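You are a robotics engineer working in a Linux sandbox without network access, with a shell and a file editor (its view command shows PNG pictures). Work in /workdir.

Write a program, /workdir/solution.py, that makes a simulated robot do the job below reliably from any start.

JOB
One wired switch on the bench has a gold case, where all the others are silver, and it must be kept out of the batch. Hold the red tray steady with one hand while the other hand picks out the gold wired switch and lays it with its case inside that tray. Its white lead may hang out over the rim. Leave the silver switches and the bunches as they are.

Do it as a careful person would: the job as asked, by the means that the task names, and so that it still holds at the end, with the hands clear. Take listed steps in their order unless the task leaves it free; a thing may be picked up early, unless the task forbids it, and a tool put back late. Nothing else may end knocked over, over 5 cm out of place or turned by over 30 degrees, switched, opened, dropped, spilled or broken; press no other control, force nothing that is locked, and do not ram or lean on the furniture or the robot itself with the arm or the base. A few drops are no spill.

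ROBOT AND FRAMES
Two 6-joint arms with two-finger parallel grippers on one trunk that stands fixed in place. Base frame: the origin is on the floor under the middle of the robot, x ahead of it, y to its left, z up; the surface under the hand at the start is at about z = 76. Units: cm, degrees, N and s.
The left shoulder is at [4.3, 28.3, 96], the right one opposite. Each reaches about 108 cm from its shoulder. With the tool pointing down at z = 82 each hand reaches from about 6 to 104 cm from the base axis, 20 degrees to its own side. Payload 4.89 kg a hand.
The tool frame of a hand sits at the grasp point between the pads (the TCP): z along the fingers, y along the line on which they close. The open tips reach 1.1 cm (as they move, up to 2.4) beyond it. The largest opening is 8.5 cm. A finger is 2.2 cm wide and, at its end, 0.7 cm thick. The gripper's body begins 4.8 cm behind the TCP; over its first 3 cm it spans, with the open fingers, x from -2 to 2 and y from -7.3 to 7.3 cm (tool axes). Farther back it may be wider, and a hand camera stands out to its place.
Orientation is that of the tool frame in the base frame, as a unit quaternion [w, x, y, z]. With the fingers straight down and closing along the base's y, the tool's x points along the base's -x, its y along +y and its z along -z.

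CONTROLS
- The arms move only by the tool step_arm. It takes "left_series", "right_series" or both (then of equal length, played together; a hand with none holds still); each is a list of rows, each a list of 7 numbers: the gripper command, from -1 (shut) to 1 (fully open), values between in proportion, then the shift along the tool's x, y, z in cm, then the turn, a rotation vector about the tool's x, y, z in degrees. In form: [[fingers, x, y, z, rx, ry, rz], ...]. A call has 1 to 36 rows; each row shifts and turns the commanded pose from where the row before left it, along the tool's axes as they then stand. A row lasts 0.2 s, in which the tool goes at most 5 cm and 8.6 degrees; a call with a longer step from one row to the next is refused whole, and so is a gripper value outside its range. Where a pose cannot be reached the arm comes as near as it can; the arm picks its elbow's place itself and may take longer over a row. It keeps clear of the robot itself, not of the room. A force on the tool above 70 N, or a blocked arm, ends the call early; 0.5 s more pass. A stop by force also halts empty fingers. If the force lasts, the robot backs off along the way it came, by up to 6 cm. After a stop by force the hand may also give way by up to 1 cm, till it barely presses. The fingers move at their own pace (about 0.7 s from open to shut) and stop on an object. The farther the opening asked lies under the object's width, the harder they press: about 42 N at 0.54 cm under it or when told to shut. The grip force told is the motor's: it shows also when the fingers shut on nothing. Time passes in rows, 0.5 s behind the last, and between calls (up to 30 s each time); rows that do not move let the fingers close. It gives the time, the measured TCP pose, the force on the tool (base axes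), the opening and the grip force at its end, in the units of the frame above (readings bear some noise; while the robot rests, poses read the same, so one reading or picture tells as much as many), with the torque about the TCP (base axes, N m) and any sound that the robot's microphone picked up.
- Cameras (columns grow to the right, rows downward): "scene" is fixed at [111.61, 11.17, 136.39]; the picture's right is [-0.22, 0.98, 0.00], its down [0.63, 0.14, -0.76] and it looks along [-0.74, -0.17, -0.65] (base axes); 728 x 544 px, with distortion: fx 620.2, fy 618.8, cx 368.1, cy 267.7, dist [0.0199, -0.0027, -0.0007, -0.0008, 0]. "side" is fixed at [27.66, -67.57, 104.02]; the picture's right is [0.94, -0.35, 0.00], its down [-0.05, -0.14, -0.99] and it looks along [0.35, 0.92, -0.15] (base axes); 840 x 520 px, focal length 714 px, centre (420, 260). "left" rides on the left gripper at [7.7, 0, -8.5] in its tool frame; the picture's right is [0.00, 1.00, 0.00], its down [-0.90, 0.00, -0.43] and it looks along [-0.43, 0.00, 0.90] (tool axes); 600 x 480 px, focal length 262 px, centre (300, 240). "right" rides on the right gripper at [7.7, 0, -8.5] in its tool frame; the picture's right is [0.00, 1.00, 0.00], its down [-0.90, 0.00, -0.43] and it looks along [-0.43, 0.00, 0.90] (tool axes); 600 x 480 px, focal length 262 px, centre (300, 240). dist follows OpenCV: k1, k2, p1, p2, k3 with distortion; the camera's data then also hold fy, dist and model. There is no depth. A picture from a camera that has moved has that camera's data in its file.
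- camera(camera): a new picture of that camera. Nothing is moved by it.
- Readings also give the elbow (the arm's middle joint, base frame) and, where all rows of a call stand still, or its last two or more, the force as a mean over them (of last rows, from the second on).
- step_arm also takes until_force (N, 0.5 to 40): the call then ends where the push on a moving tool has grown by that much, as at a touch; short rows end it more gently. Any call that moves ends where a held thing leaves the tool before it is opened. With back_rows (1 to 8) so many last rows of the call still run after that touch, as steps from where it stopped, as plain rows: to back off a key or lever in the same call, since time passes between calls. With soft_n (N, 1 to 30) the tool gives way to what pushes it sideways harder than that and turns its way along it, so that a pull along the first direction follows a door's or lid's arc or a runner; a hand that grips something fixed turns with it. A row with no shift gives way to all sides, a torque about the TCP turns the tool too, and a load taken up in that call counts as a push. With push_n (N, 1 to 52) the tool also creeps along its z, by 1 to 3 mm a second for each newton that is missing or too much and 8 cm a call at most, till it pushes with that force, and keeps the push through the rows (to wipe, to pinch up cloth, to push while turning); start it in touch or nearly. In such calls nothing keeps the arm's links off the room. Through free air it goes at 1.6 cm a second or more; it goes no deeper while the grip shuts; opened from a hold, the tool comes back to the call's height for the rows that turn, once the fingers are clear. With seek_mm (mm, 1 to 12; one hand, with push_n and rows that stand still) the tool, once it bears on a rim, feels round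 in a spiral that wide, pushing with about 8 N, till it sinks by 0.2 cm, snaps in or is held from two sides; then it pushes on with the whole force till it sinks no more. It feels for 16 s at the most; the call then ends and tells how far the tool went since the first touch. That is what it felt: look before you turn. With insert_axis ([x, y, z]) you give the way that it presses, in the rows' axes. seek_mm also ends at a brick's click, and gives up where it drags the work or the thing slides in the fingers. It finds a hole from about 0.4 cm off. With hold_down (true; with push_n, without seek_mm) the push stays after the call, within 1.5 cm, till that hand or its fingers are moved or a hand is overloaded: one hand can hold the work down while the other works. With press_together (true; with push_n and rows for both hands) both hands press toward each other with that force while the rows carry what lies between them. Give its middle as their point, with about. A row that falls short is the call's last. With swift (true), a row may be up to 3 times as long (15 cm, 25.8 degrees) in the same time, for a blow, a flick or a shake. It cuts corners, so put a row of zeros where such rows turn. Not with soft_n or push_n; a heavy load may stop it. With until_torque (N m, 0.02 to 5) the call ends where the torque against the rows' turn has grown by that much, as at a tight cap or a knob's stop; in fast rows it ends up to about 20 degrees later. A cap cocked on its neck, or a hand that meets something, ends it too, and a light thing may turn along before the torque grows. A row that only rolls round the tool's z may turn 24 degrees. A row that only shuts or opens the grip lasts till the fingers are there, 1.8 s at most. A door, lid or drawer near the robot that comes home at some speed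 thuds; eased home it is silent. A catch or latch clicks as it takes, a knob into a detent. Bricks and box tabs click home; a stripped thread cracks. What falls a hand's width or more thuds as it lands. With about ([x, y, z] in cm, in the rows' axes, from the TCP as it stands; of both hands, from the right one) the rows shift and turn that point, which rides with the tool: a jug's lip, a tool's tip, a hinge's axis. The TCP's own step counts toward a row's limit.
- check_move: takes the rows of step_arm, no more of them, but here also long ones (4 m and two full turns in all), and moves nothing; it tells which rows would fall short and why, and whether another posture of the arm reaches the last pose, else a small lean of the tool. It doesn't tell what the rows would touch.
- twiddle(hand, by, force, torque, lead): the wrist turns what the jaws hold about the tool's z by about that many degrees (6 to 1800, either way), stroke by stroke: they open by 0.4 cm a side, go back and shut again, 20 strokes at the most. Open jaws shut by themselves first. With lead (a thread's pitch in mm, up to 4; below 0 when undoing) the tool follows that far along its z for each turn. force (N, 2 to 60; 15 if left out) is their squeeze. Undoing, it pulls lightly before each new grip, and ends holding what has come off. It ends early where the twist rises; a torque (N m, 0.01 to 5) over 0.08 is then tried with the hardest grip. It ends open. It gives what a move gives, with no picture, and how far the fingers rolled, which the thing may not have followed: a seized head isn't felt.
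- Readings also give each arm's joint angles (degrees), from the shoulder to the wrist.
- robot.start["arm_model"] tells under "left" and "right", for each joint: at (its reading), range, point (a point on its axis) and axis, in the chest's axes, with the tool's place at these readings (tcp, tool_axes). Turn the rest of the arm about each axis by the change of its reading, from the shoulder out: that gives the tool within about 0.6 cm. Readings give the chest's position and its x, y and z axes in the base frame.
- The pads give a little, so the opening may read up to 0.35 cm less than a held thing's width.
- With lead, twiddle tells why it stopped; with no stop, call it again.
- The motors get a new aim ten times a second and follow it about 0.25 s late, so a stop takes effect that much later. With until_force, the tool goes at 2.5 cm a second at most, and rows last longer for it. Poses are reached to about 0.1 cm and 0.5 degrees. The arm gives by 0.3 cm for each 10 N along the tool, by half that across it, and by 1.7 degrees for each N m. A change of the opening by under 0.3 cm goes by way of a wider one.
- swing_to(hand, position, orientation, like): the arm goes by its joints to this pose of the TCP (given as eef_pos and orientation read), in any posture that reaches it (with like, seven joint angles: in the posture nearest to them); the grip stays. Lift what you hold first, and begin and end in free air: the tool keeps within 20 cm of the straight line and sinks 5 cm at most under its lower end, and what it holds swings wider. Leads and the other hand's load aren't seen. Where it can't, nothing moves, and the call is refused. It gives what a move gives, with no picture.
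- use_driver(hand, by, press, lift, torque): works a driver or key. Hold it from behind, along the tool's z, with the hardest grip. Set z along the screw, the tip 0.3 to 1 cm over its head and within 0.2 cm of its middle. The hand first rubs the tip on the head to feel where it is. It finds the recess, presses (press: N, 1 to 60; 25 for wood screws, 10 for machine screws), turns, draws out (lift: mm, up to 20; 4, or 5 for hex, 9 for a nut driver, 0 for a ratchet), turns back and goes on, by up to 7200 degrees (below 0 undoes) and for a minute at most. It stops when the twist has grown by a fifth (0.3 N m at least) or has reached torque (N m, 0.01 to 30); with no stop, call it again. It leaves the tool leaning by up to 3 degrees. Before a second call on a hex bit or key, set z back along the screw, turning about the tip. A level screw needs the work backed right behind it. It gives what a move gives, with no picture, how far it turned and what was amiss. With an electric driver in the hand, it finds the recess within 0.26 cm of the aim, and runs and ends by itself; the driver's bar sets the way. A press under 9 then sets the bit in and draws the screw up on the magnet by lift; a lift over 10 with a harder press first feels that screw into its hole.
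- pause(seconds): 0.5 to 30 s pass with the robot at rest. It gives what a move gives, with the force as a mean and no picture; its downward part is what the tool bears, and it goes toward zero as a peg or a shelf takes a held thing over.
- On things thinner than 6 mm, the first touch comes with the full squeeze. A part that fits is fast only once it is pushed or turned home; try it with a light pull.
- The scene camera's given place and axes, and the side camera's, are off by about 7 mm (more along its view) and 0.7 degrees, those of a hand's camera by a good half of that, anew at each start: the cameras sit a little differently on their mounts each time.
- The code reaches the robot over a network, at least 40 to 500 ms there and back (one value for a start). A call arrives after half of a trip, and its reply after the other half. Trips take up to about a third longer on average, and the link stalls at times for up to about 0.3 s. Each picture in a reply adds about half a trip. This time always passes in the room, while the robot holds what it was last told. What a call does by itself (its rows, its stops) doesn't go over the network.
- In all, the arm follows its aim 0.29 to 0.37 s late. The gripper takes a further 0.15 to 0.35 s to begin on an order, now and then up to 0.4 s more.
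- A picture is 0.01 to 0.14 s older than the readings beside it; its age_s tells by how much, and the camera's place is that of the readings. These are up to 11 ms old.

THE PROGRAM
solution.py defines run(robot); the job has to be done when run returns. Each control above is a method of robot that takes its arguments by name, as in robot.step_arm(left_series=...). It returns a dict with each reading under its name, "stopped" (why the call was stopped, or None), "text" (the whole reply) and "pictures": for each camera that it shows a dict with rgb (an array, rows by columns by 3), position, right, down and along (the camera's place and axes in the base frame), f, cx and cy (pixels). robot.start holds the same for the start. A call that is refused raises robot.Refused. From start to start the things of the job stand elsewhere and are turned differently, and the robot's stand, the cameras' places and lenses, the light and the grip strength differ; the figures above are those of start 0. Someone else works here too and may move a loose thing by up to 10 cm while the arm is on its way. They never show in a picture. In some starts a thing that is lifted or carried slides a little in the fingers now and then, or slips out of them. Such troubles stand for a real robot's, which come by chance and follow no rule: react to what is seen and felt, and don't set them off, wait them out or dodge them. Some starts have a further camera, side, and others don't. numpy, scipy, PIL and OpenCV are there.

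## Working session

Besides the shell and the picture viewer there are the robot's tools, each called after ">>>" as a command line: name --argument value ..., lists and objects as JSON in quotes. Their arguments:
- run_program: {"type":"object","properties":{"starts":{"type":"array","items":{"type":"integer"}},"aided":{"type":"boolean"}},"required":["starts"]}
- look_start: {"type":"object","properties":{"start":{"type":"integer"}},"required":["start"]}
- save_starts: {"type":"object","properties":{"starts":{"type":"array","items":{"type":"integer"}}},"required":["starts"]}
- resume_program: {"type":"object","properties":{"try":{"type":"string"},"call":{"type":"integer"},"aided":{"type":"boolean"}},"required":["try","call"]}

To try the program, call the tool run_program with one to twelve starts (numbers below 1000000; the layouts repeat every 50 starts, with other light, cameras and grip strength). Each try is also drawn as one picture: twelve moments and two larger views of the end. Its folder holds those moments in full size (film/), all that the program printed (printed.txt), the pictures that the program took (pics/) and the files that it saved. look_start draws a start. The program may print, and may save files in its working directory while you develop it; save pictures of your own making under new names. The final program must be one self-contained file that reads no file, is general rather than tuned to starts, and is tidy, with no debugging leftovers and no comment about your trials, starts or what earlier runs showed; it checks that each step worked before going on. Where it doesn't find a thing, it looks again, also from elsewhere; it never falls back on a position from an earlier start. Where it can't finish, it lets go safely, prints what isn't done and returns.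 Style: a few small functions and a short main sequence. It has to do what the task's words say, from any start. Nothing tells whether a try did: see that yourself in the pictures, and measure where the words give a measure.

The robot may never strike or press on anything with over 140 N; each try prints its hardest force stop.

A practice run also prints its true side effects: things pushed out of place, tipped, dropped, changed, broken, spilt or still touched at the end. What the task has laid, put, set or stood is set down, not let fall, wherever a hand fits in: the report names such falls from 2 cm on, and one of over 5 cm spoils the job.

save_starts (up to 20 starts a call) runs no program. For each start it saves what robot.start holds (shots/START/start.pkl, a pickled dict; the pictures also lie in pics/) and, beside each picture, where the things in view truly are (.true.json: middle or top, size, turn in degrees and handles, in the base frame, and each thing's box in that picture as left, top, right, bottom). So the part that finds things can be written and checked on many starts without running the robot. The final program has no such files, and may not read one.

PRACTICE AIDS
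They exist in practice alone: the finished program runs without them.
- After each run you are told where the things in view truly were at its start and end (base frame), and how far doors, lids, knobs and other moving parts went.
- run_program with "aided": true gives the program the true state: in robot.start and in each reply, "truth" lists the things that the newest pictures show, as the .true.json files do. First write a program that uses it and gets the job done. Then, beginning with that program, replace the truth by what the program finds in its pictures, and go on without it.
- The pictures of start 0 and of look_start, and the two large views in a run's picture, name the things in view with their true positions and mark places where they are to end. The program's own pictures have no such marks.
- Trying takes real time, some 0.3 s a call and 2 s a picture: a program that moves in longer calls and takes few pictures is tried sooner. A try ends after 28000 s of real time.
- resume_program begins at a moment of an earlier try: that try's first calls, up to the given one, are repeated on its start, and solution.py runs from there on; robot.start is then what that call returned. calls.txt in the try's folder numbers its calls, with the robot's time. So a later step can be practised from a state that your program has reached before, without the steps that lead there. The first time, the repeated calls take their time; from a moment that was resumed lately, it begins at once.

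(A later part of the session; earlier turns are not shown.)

View /workdir/tmp/m0.png

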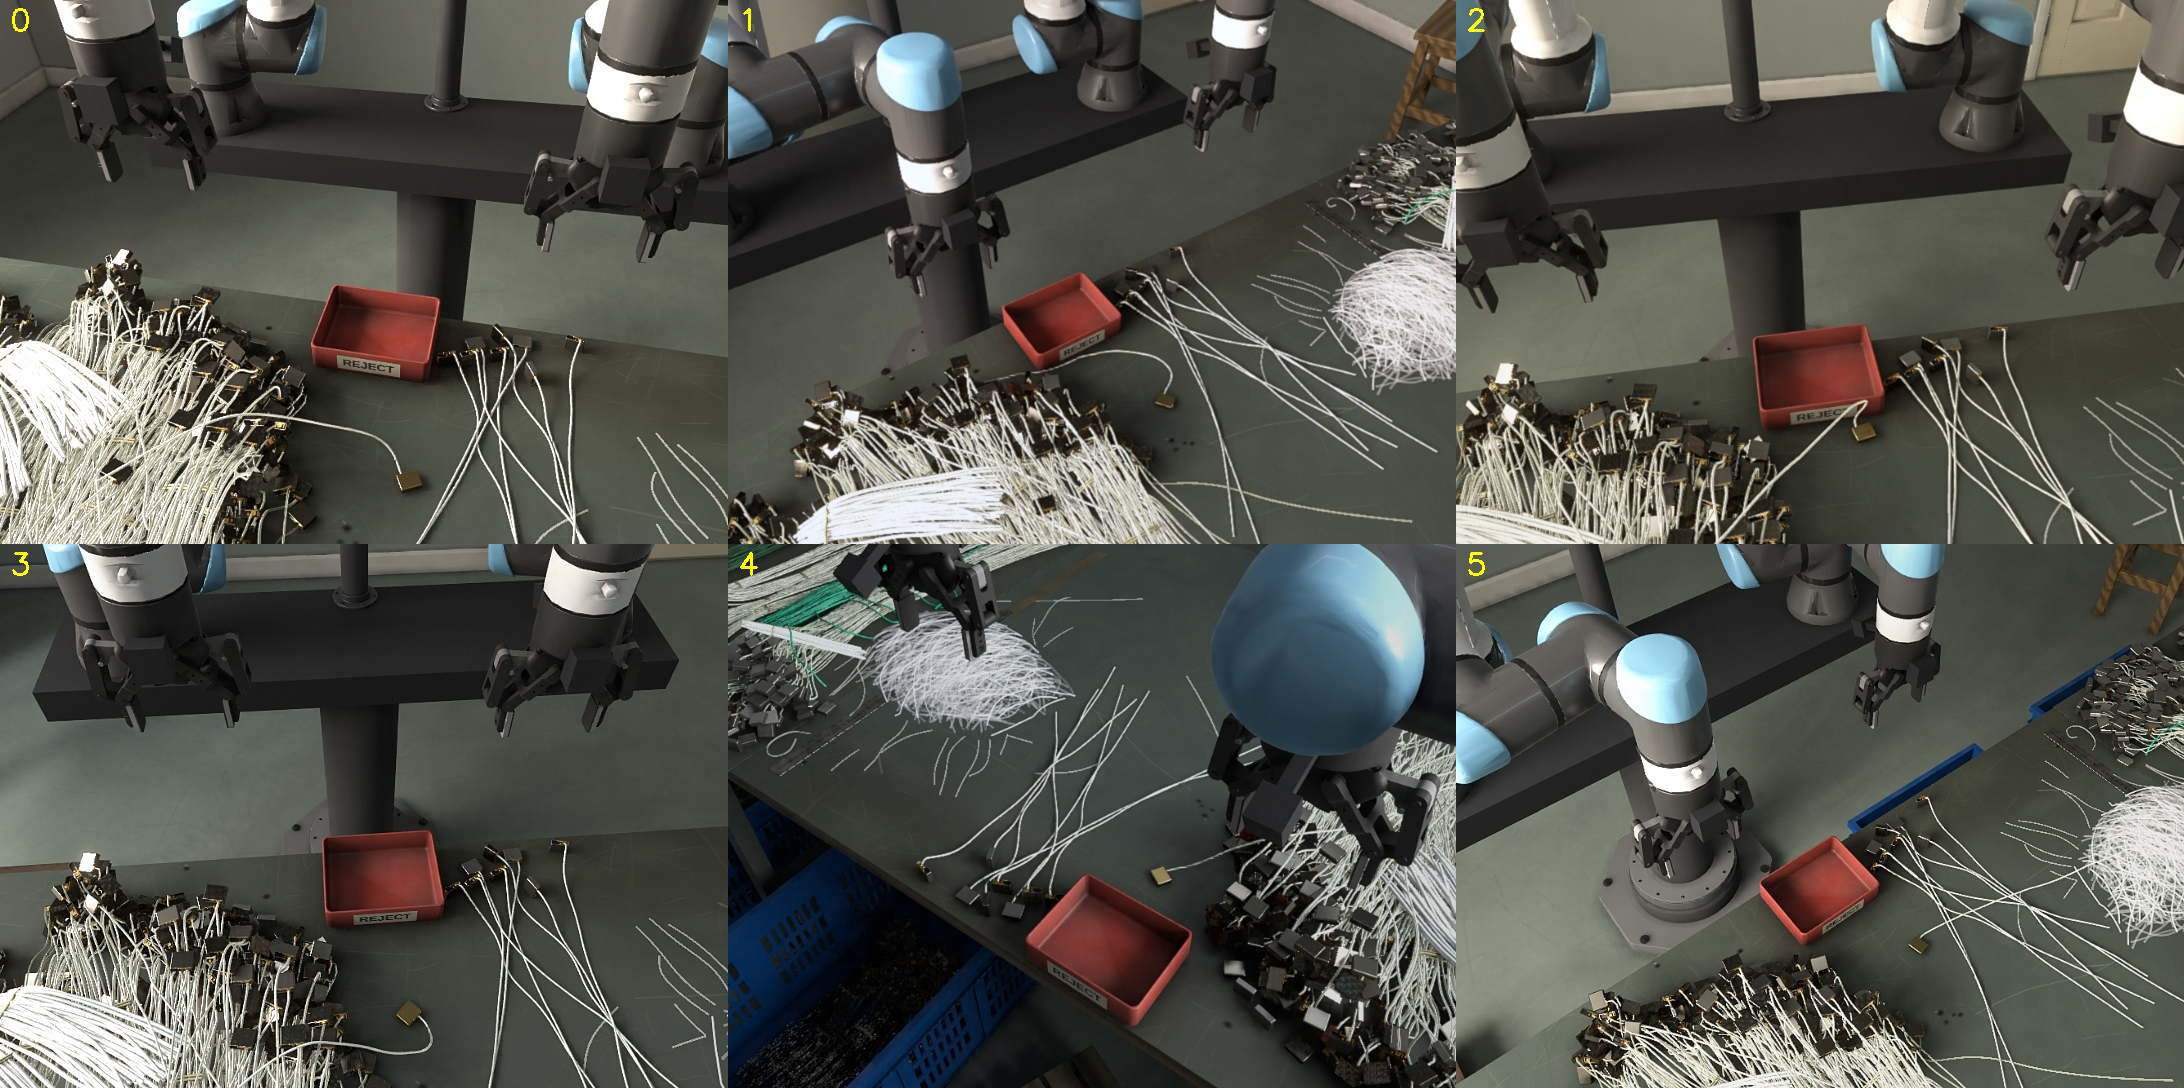

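View /workdir/tmp/m1.png

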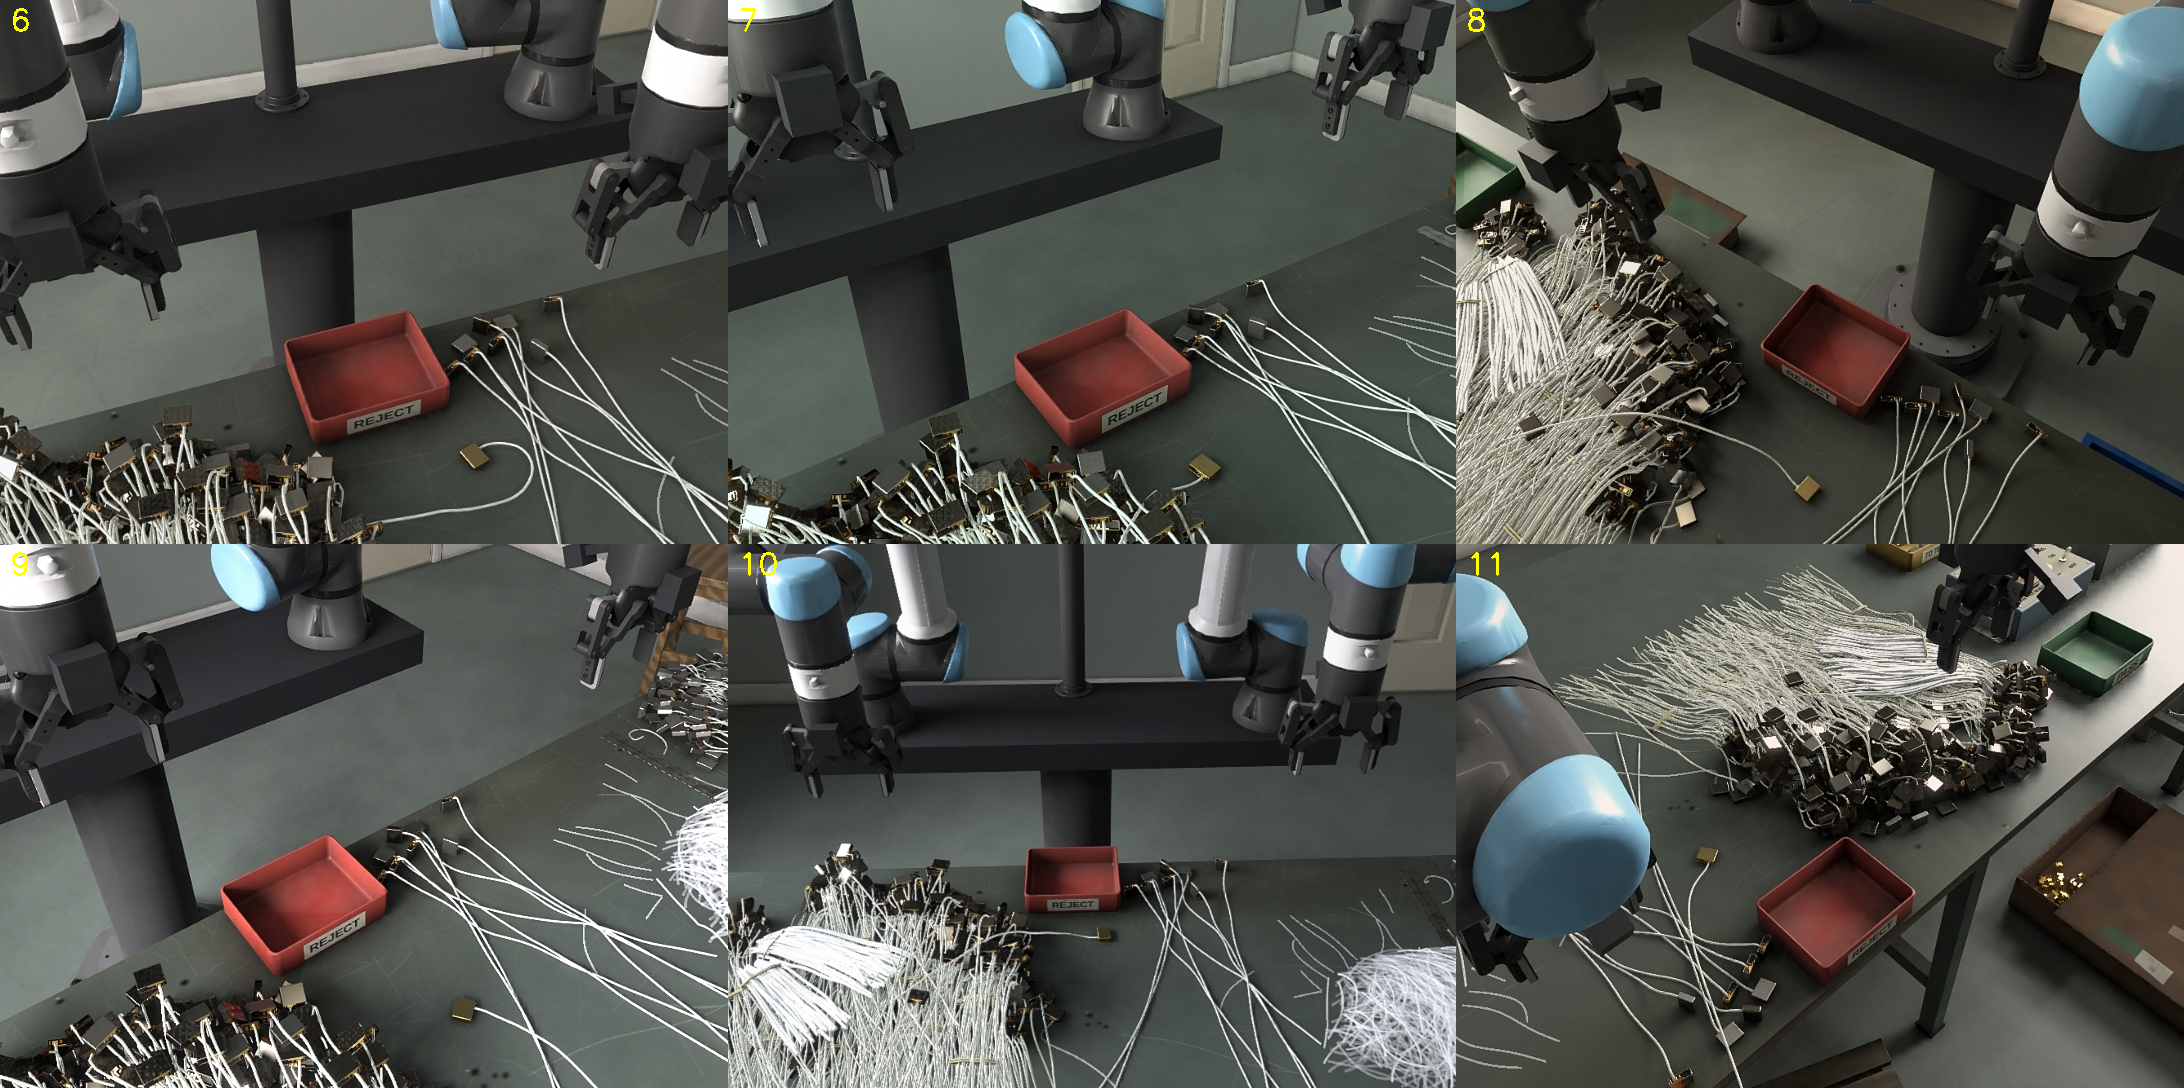

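View /workdir/tmp/m3.png

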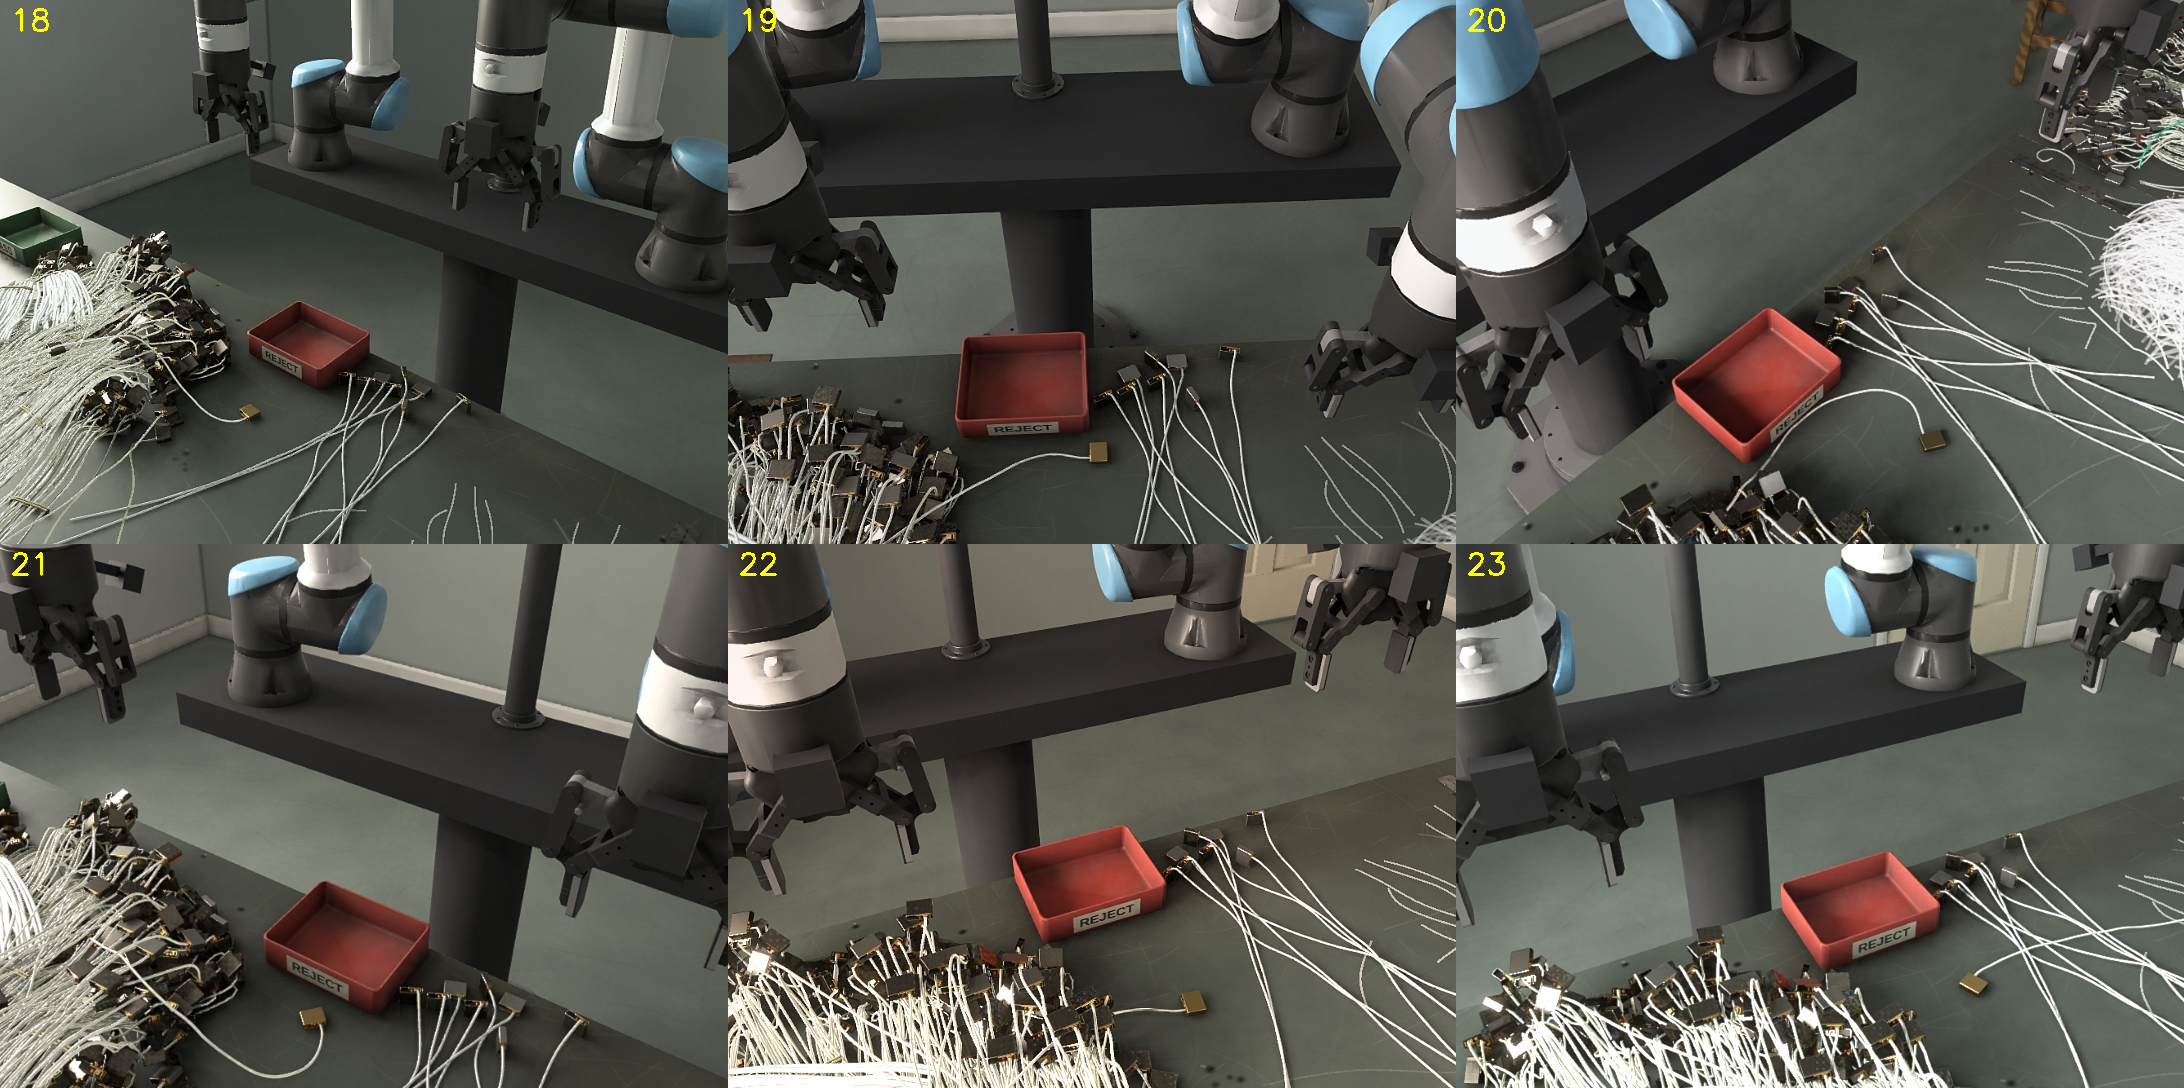

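```bash
cd /workdir; cat > tmp/crops.py <<'E'
import pickle,json,numpy as np,cv2
def proj(p,X):
    d=np.array(X)-p['position']; z=d@p['along']
    return p['cx']+p['f']*(d@p['right'])/z, p['cy']+p['f']*(d@p['down'])/z
rows=[]
tiles=[]
for s in range(30):
    d=pickle.load(open(f'shots/{s}/start.pkl','rb'))
    g=json.load(open(f'shots/{s}/pics/000_scene.true.json'))['things'][0]
    t=[]
    for c in ['scene','left','right','side']:
        p=d['pictures'][c]; u,v=proj(p,g['centre'])
        im=cv2.getRectSubPix(p['rgb'],(56,56),(float(u),float(v)))
        im=cv2.resize(im,(140,140),interpolation=cv2.INTER_CUBIC)
        cv2.putText(im,f'{s}{c[:2]}',(2,14),0,.5,(0,255,255),1)
        t.append(im)
    tiles.append(np.hstack(t))
m=np.vstack([np.hstack(tiles[i:i+3]) for i in range(0,30,3)])
cv2.imwrite('tmp/crops.png',m[...,::-1])
E
python3 tmp/crops.py
```

```text
(no output)
```

View /workdir/tmp/crops.png

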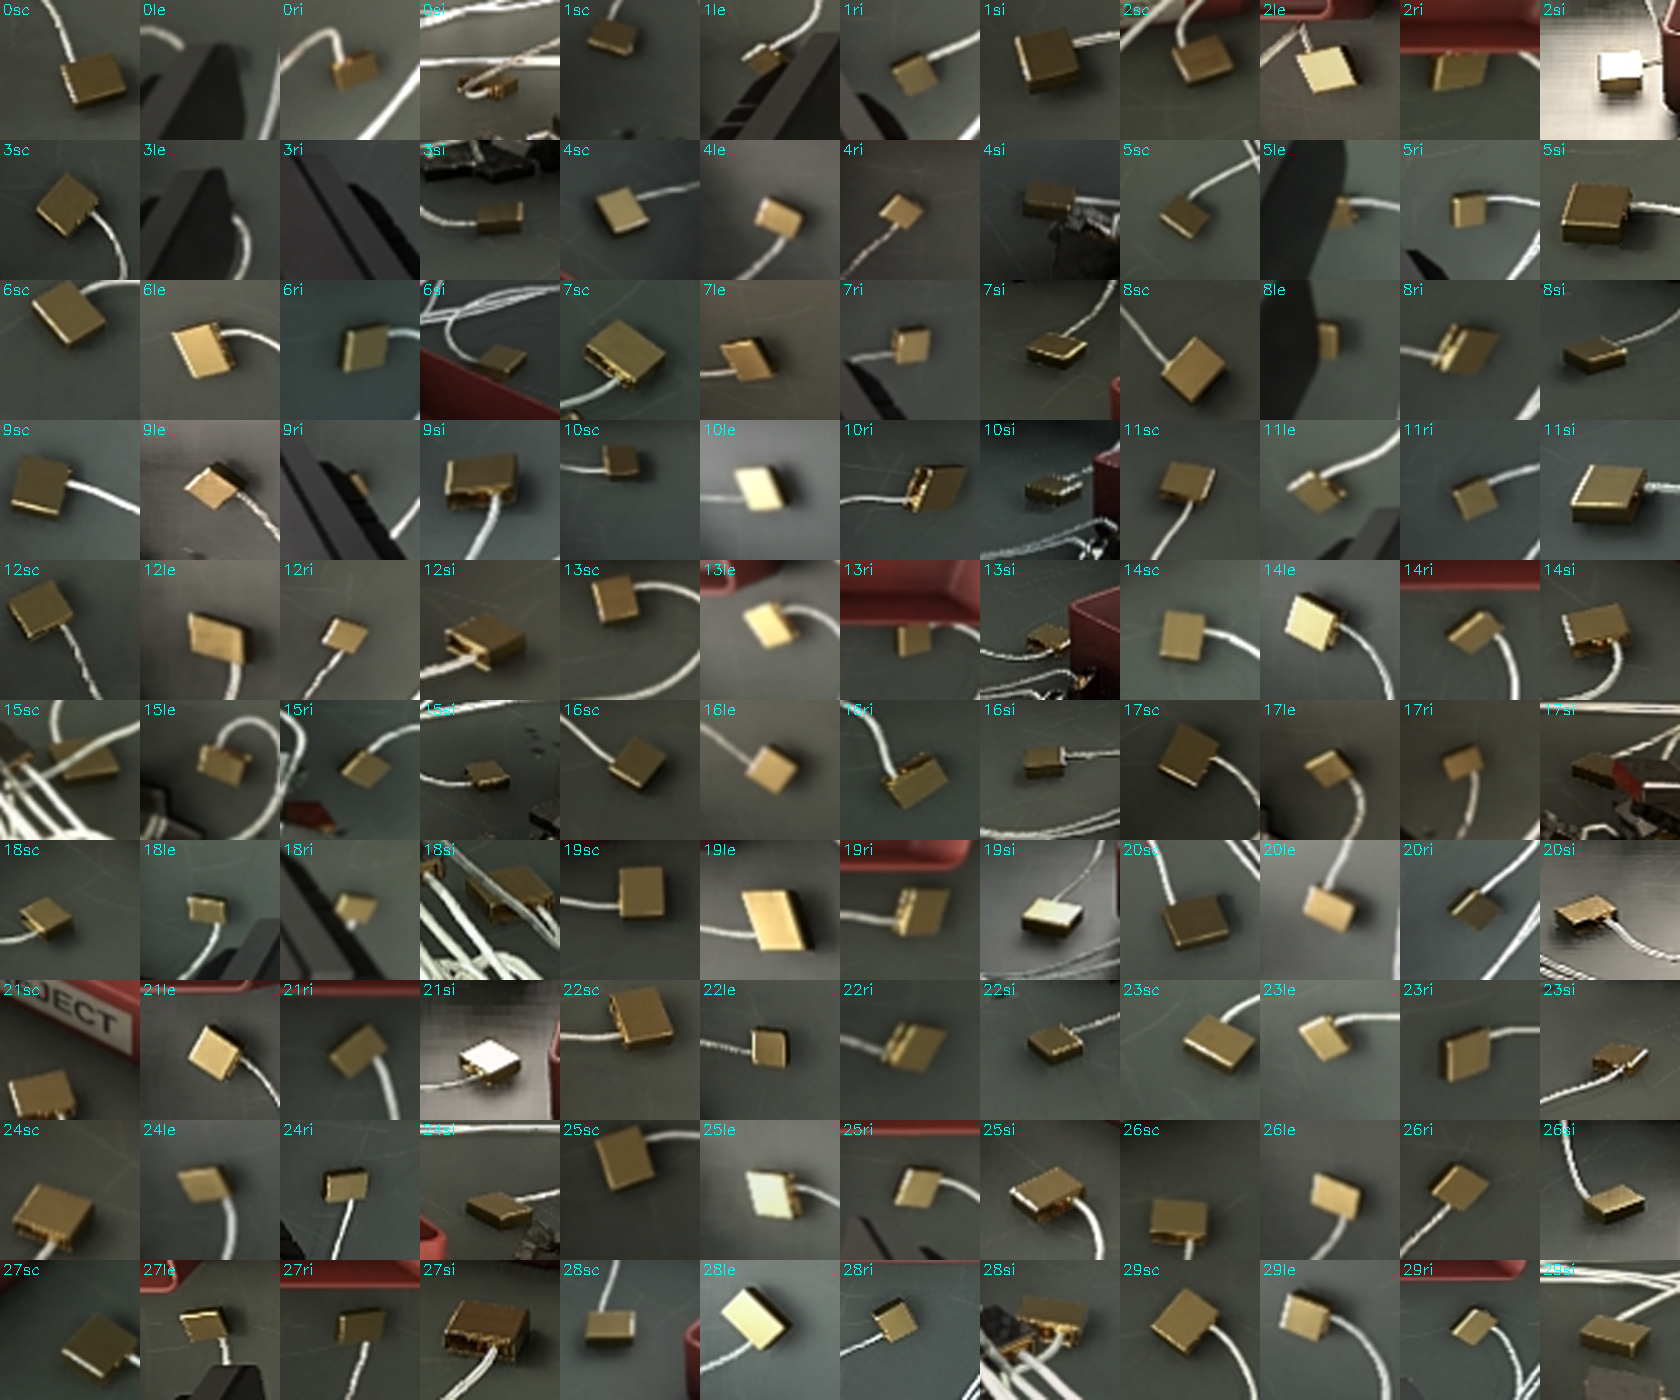

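```bash
cd /workdir; cat > solution.py <<'E'
import numpy as np
from scipy.spatial.transform import Rotation as Rot

DOWN = np.diag([-1.0, 1.0, -1.0])

def rz(d): return Rot.from_euler('z', d, degrees=True).as_matrix()
def ry(d): return Rot.from_euler('y', d, degrees=True).as_matrix()
def grip(w): return w / 4.25 - 1

class Arm:
    def __init__(s, robot, name):
        s.robot, s.name, s.g = robot, name, 1.0
        s.r = robot.start
    def pose(s):
        w, x, y, z = s.r[s.name + '_orientation']
        return np.array(s.r[s.name + '_eef_pos']), Rot.from_quat([x, y, z, w]).as_matrix()
    def move(s, p=None, R=None, g=None, step=3.0, turn=7.0, **kw):
        p0, R0 = s.pose()
        p = p0 if p is None else np.array(p, float); R = R0 if R is None else R
        if g is not None: s.g = g
        rv = Rot.from_matrix(R0.T @ R).as_rotvec(degrees=True)
        n = int(max(1, np.ceil(np.linalg.norm(p - p0) / step), np.ceil(np.linalg.norm(rv) / turn)))
        rows = [[s.g, *map(float, (R0 @ Rot.from_rotvec(rv * i / n, degrees=True).as_matrix()).T @ (p - p0) / n), *map(float, rv / n)] for i in range(n)]
        for i in range(0, n, 36):
            s.r = s.robot.step_arm(**{s.name + '_series': rows[i:i + 36]}, **kw)
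        q, Q = s.pose()
        print(s.name, 't', s.r['t'], 'to', p.round(2), 'err', (q - p).round(2), round(np.degrees(Rot.from_matrix(Q.T @ R).magnitude()), 1), 'F', s.r[s.name + '_force'], 'w', s.r[s.name + '_grip_width'], s.r[s.name + '_grasp_force'], s.r['stopped'], list(s.r.get('pictures', {})), s.r[s.name + '_joint angles'])
    def fingers(s, g):
        s.g = g
        s.r = s.robot.step_arm(**{s.name + '_series': [[g, 0, 0, 0, 0, 0, 0]]})
        print(s.r['text'])

def run(robot):
    L, R = Arm(robot, 'left'), Arm(robot, 'right')
    T = robot.start['truth']
    print(type(T), T if not isinstance(T, list) else T[:3])
    tray = np.array([t for t in T if t['name'] == 'parts tray'][0]['centre'])
    gold = [t for t in T if t['name'] == 'wired switch' and t['tilt'] == 0 and abs(t['centre'][2] - 76.4) < .05][0]
    R.move([tray[0] + 6, tray[1] - 2, 92], DOWN)
    robot.camera(camera='right')
    Rh = ry(-40) @ DOWN
    hold = np.array([tray[0] - 1.5, tray[1] - 7.3, 79.8])
    R.move(hold + [0, 0, 8], Rh, grip(3.5))
    robot.camera(camera='right')
    R.move(hold, Rh, until_force=5)
    R.fingers(-1)
    robot.camera(camera='right'); robot.camera(camera='scene'); robot.camera(camera='side')
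    c = np.array(gold['centre'])
    L.move([c[0], c[1], 90], DOWN)
    robot.camera(camera='left')
    psi = (gold['yaw'] + 90 + 180) % 360 - 180
    Rg = rz(psi) @ DOWN
    L.move([c[0], c[1], 84], Rg, grip(4))
    robot.camera(camera='left')
    L.move([c[0], c[1], 79.5], Rg)
    robot.camera(camera='left')
    L.move([c[0], c[1], 77.5], Rg, step=0.25, until_force=3)
    L.move(L.pose()[0] + [0, 0, 0.3], Rg)
    L.fingers(-1)
    robot.camera(camera='left'); robot.camera(camera='scene')
    L.move([c[0], c[1], 84.5], Rg)
    robot.camera(camera='left'); robot.camera(camera='scene')
    L.move([c[0], c[1], 84.5], DOWN)
    robot.camera(camera='left'); robot.camera(camera='scene')
    put = np.array([tray[0] - 1, tray[1] + 2.5, 84.5])
    L.move(put, DOWN)
    robot.camera(camera='left'); robot.camera(camera='scene')
    L.move(put + [0, 0, -4.5], DOWN)
    L.move(put + [0, 0, -6.5], DOWN, step=0.25, until_force=3)
    robot.camera(camera='left'); robot.camera(camera='scene'); robot.camera(camera='side')
    L.fingers(grip(4))
    robot.camera(camera='left')
    L.move(put + [0, 0, 5], DOWN)
    robot.camera(camera='left'); robot.camera(camera='scene')
    R.fingers(grip(3.5))
    R.move(hold + [0, 0, 8], Rh)
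    L.move(put + [0, 15, 12], DOWN)
    R.move(hold + [0, -10, 20], DOWN)
E
```

```text
(no output)
```

>>> run_program --starts '[0]' --aided true

```text
start 0: the program ran to its end; ended at 55 s after 43 calls; force stops 0; side effects: none; picture: runs/003_start0/film.png
truly, at the start (base frame, cm): wired switch middle [75.9, 6.5, 76.4], turned 119.0 degrees; parts tray middle [56.2, -1.0, 78.0], turned -90.0 degrees; red parts tray top [56.2, -1.0, 76.3], turned -90.0 degrees; wired switch middle [62.8, -20.4, 87.0], turned -100.0 degrees; wired switch middle [63.1, -21.3, 86.2], turned -76.0 degrees; wired switch middle [64.6, -25.6, 85.8], turned -72.0 degrees; wired switch middle [68.6, -20.2, 85.7], turned -75.0 degrees; wired switch middle [70.1, -23.5, 85.8], turned -91.0 degrees; wired switch middle [70.6, -18.9, 84.9], turned -109.0 degrees; wired switch middle [58.8, 18.8, 77.2], turned -153.0 degrees; wired switch middle [65.6, -18.1, 82.6], turned -93.0 degrees; wired switch middle [71.5, -17.4, 84.3], turned -88.0 degrees; wired switch middle [61.4, -35.1, 84.3], turned -47.0 degrees; wired switch middle [64.7, -17.5, 81.6], turned -105.0 degrees; wired switch middle [52.4, 24.3, 76.9], turned -103.0 degrees; wired switch middle [56.2, 14.9, 76.9], turned -65.0 degrees
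truly, at the end (base frame, cm): wired switch middle [54.0, 1.5, 77.7], turned 101.0 degrees; parts tray middle [56.2, -0.9, 78.0], turned -90.0 degrees; red parts tray top [56.2, -0.9, 76.3], turned -90.0 degrees; wired switch middle [62.8, -20.4, 87.0], turned -101.0 degrees; wired switch middle [63.2, -21.3, 86.2], turned -75.0 degrees; wired switch middle [64.6, -25.7, 85.8], turned -73.0 degrees; wired switch middle [52.9, 14.5, 77.2], turned -148.0 degrees; wired switch middle [56.2, 14.9, 76.9], turned -65.0 degrees; wired switch middle [58.8, 18.8, 77.2], turned -153.0 degrees; wired switch middle [53.0, 17.7, 76.4], turned -89.0 degrees; wired switch middle [68.6, -20.2, 85.6], turned -75.0 degrees; wired switch middle [57.5, 11.1, 76.9], turned -60.0 degrees; wired switch middle [54.5, 11.7, 76.4], turned -68.0 degrees; wired switch middle [66.2, -17.1, 82.5], turned -97.0 degrees; wired switch middle [52.4, 24.3, 76.9], turned -103.0 degrees; wired switch middle [65.0, -16.8, 81.5], turned -100.0 degrees
 1.5 78. ] err [ 0.04 -0.06  0.92] 0.0 F [0.9, 0.1, -0.2] w 2.42 41.5 stopped in row 7 (left hand): the force on the tool changed by as much as was asked; the commanded pose now lies on the row's line, as far along as the tool got [] [27.3, 35.2, 0.0, 99.5, 134.7, 89.9, 27.4]
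t: 45.1
left_eef_pos: [55.25, 1.34, 78.91]
left_orientation: [0.0, 0.0, 1.0, -0.001]
left_force: [0.3, -0.2, -1.0]
left_mean force: [-0.13, -0.03, 0.27]
left_moment: [0.0, 0.02, 0.0]
left_grip_width: 3.99
left_grasp_force: 0.1
left_joint angles: [27.4, 35.3, 0.0, 99.4, 134.7, 89.9, 27.5]
left_elbow: [27.55, 30.03, 130.6]
right_eef_pos: [54.86, -8.21, 79.64]
right_orientation: [0.342, -0.003, 0.94, -0.001]
right_force: [0.6, 0.5, 0.3]
right_mean force: [-0.1, -0.12, -0.01]
right_moment: [0.07, 0.0, -0.03]
right_grip_width: 0.27
right_grasp_force: 36.5
right_joint angles: [29.0, 37.5, 0.0, 125.3, 199.1, 108.2, 22.7]
right_elbow: [28.36, -28.58, 129.69]
left joints allow a turn about the tool's z of: [200.0, -140.0]
chest position: [-0.01, -0.01, 95.98]
chest axes: [[1.0, 0.0, 0.0], [0.0, 1.0, 0.0], [0.0, 0.0, 1.0]]
left t 47.1 to [55.2  1.5 89.5] err [0.03 0.25 0.13] 0.1 F [0.7, 0.2, 0.0] w 3.99 0.1 None [] [27.1, 26.0, 0.0, 95.3, 121.3, 89.9, 27.1]
t: 49.4
left_eef_pos: [55.24, 1.72, 89.66]
left_orientation: [0.0, 0.0, 1.0, -0.001]
left_force: [-0.9, -0.6, 0.1]
left_mean force: [0.02, -0.17, -0.05]
left_moment: [0.01, -0.01, 0.0]
left_grip_width: 3.99
left_grasp_force: 0.1
left_joint angles: [27.1, 26.0, 0.0, 95.2, 121.2, 89.9, 27.1]
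left_elbow: [22.11, 32.96, 134.37]
right_eef_pos: [54.85, -8.2, 79.64]
right_orientation: [0.342, -0.003, 0.94, -0.001]
right_force: [0.1, 0.1, -0.4]
right_mean force: [-0.01, -0.05, 0.06]
right_moment: [-0.02, 0.02, -0.01]
right_grip_width: 3.49
right_grasp_force: 0.0
right_joint angles: [29.0, 37.5, 0.0, 125.3, 199.1, 108.2, 22.7]
right_elbow: [28.36, -28.58, 129.69]
right joints allow a turn about the tool's z of: [150.0, -190.0]
chest position: [-0.01, -0.01, 95.98]
chest axes: [[1.0, 0.0, 0.0], [0.0, 1.0, 0.0], [0.0, 0.0, 1.0]]
right t 50.8 to [54.7 -8.3 87.8] err [ 0.27 -0.21  0.02] 0.3 F [0.7, 0.1, 0.0] w 3.49 0.0 None [] [28.6, 25.0, 0.0, 125.4, 186.8, 107.9, 22.3]
left t 52.8 to [55.2 16.5 96.5] err [ 0.24  0.15 -0.2 ] 0.2 F [-0.8, 0.2, 0.3] w 3.99 0.1 None [] [13.1, 11.7, 0.0, 104.2, 115.9, 89.8, 13.1]
right t 55.0 to [ 54.7 -18.3  99.8] err [-0.24  0.23  0.11] 0.4 F [-0.1, -0.7, 0.5] w 3.49 0.1 None [] [11.9, 7.7, 0.0, 103.2, 111.0, 89.8, 12.1]
```

```bash
cd /workdir; d=runs/003_start0; ls $d $d/pics $d/film; grep -E "^(left|right) t|^<class" $d/printed.txt | cut -c1-330; cat $d/calls.txt | cut -c1-150 | head -20
```

```text
runs/003_start0:
calls.txt
film
film.png
pics
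printed.txt
solution.py

runs/003_start0/film:
00_0s.png
01_5s.png
02_12s.png
03_21s.png
04_26s.png
05_28s.png
06_35s.png
07_36s.png
08_39s.png
09_43s.png
10_53s.png
11_55s.png

runs/003_start0/pics:
000_left.json
000_left.png
000_right.json
000_right.png
000_scene.json
000_scene.png
000_side.json
000_side.png
002_right.json
002_right.png
004_right.json
004_right.png
009_right.json
009_right.png
010_scene.json
010_scene.png
011_side.json
011_side.png
013_left.json
013_left.png
016_left.json
016_left.png
018_left.json
018_left.png
023_left.json
023_left.png
024_scene.json
024_scene.png
026_left.json
026_left.png
027_scene.json
027_scene.png
030_left.json
030_left.png
031_scene.json
031_scene.png
033_left.json
033_left.png
034_scene.json
034_scene.png
037_left.json
037_left.png
038_scene.json
038_scene.png
039_side.json
039_side.png
041_left.json
041_left.png
043_left.json
043_left.png
044_scene.json
044_scene.png
<class 'list'> [{'name': 'wired switch', 'centre': [75.9, 6.5, 76.4], 'size': [2.4, 1.9, 0.8], 'yaw': 119.0, 'tilt': 0, 'foot_top_z': [76.0, 76.8]}, {'name': 'parts tray', 'centre': [56.2, -1.0, 78.0], 'size': [15.0, 12.0, 4.0], 'yaw': -90.0, 'tilt': 0, 'foot_top_z': [76.0, 80.0]}, {'name': 'red parts tray', 'top': [56.2, -1.0, 
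right t 2.4 to [62.2 -3.  92. ] err [0.21 0.09 0.07] 0.1 F [-0.1, -0.6, 0.7] w 8.52 0.2 None [] [23.5, 30.7, 0.0, 83.8, 114.4, 90.1, 23.5]
right t 4.8 to [54.7 -8.3 87.8] err [-0.31 -0.24  0.18] 0.3 F [0.1, -0.2, -0.1] w 3.52 0.0 None [] [28.9, 24.4, 0.0, 126.1, 186.8, 108.0, 23.2]
right t 9.4 to [54.7 -8.3 79.8] err [ 0.18  0.06 -0.19] 0.4 F [0.4, -0.5, 0.6] w 3.52 0.1 None [] [29.0, 37.6, 0.0, 125.3, 199.1, 108.2, 22.6]
left t 15.1 to [75.9  6.5 90. ] err [ 0.13 -0.21 -0.01] 0.2 F [0.2, 0.2, -0.4] w 8.51 0.0 None [] [17.2, 45.2, 0.0, 62.3, 107.3, 90.0, 17.2]
left t 20.6 to [75.9  6.5 84. ] err [-0.16  0.13  0.07] 0.2 F [-0.1, 0.1, -0.2] w 4.06 0.2 None [] [17.0, 47.6, 0.0, 67.2, 115.0, 89.9, -133.9]
left t 22.2 to [75.9  6.5 79.5] err [0.08 0.1  0.08] 0.2 F [-0.5, -0.5, 1.1] w 4.06 0.2 None [] [17.0, 50.9, 0.0, 68.3, 119.3, 89.9, -133.8]
left t 24.8 to [75.9  6.5 77.5] err [-0.05  0.02  0.76] 0.3 F [-0.7, 0.6, 0.9] w 4.06 0.1 stopped in row 7 (left hand): the force on the tool changed by as much as was asked; the commanded pose now lies on the row's line, as far along as the tool got [] [17.1, 51.7, 0.0, 68.8, 120.7, 90.0, -134.2]
left t 25.9 to [75.85  6.52 78.56] err [ 0.    0.   -0.04] 0.6 F [0.2, 0.1, -0.2] w 4.06 0.1 None [] [17.1, 51.8, 0.0, 68.0, 119.3, 90.1, -133.7]
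left t 29.2 to [75.9  6.5 84.5] err [-0.1   0.05 -0.01] 0.2 F [-0.7, -0.2, -0.1] w 2.42 41.5 None [] [17.1, 47.4, 0.0, 66.8, 114.3, 89.9, -133.7]
left t 35.2 to [75.9  6.5 84.5] err [ 0.11 -0.11  0.06] 0.5 F [0.4, 0.0, -1.4] w 2.42 41.5 None [] [17.2, 47.7, 0.0, 66.1, 114.1, 90.2, 16.9]
left t 38.3 to [55.2  1.5 84.5] err [0.03 0.19 0.1 ] 0.0 F [0.2, -0.3, -0.1] w 2.42 41.8 None [] [27.2, 29.9, 0.0, 97.9, 127.8, 90.0, 27.2]
left t 40.3 to [55.2  1.5 80. ] err [-0.23 -0.21  0.08] 0.1 F [0.2, -0.1, 0.5] w 2.42 42.3 None [] [27.6, 34.0, 0.0, 99.4, 133.4, 89.9, 27.6]
left t 42.4 to [55.2  1.5 78. ] err [ 0.04 -0.06  0.92] 0.0 F [0.9, 0.1, -0.2] w 2.42 41.5 stopped in row 7 (left hand): the force on the tool changed by as much as was asked; the commanded pose now lies on the row's line, as far along as the tool got [] [27.3, 35.2, 0.0, 99.5, 134.7, 89.9, 27.4]
left t 47.1 to [55.2  1.5 89.5] err [0.03 0.25 0.13] 0.1 F [0.7, 0.2, 0.0] w 3.99 0.1 None [] [27.1, 26.0, 0.0, 95.3, 121.3, 89.9, 27.1]
right t 50.8 to [54.7 -8.3 87.8] err [ 0.27 -0.21  0.02] 0.3 F [0.7, 0.1, 0.0] w 3.49 0.0 None [] [28.6, 25.0, 0.0, 125.4, 186.8, 107.9, 22.3]
left t 52.8 to [55.2 16.5 96.5] err [ 0.24  0.15 -0.2 ] 0.2 F [-0.8, 0.2, 0.3] w 3.99 0.1 None [] [13.1, 11.7, 0.0, 104.2, 115.9, 89.8, 13.1]
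right t 55.0 to [ 54.7 -18.3  99.8] err [-0.24  0.23  0.11] 0.4 F [-0.1, -0.7, 0.5] w 3.49 0.1 None [] [11.9, 7.7, 0.0, 103.2, 111.0, 89.8, 12.1]
1 2.4 s step_arm
2 2.7 s camera
3 4.8 s step_arm
4 5.0 s camera
5 9.4 s step_arm
6 11.4 s step_arm
7 11.6 s camera
8 12.0 s camera
9 12.3 s camera
10 15.1 s step_arm
11 15.3 s camera
12 20.6 s step_arm
13 20.9 s camera
14 22.2 s step_arm
15 22.4 s camera
16 24.8 s step_arm
17 25.9 s step_arm
18 27.2 s step_arm
19 27.5 s camera
20 27.9 s camera
```

View /workdir/runs/003_start0/film.png

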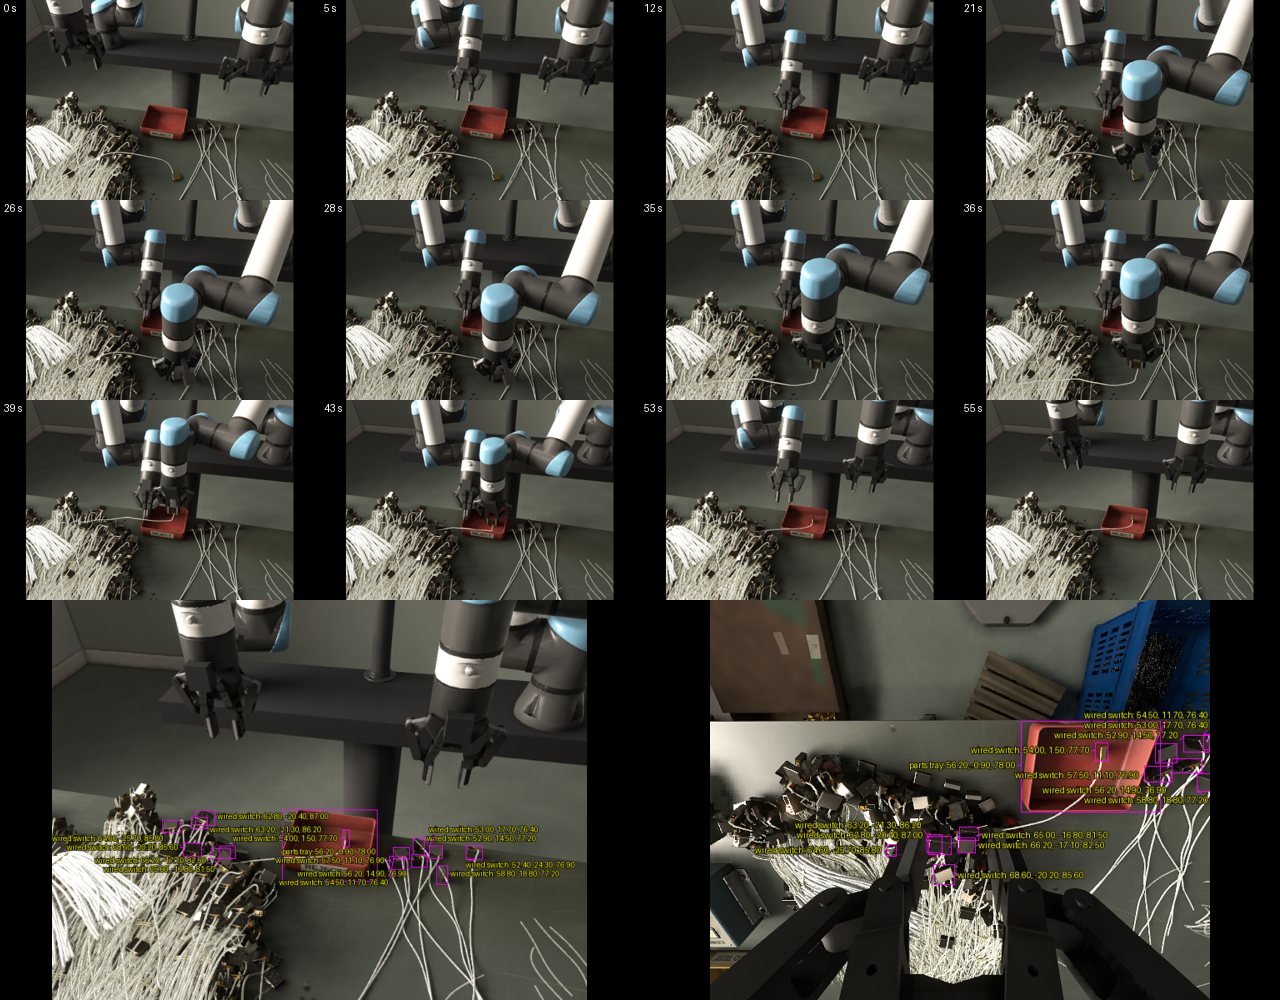

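```bash
cd /workdir; cat > tmp/sheet.py <<'E'
import sys,glob,cv2,numpy as np
# sheet.py out cols width files...
out,cols,w=sys.argv[1],int(sys.argv[2]),int(sys.argv[3]); fs=sys.argv[4:]
h=int(w*.8); ims=[]
for f in fs:
    im=cv2.imread(f); k=min(w/im.shape[1],h/im.shape[0]); im=cv2.resize(im,None,fx=k,fy=k,interpolation=cv2.INTER_AREA if k<1 else cv2.INTER_CUBIC)
    c=np.zeros((h,w,3),np.uint8); c[:im.shape[0],:im.shape[1]]=im[:h,:w]
    p=f.split('/'); cv2.putText(c,(p[1] if len(p)>2 else '')+' '+p[-1][:-4],(4,16),0,.5,(0,255,255),1); ims.append(c)
while len(ims)%cols: ims.append(np.zeros((h,w,3),np.uint8))
cv2.imwrite(out,np.vstack([np.hstack(ims[i:i+cols]) for i in range(0,len(ims),cols)]))
E
p=runs/003_start0/pics; python3 tmp/sheet.py tmp/s.png 3 600 $p/{002_right,004_right,009_right,013_left,016_left,018_left,023_left,026_left,033_left,037_left,041_left,043_left}.png;  python3 tmp/sheet.py tmp/s2.png 2 800 $p/{011_side,039_side,038_scene,044_scene}.png
```

```text
(no output)
```

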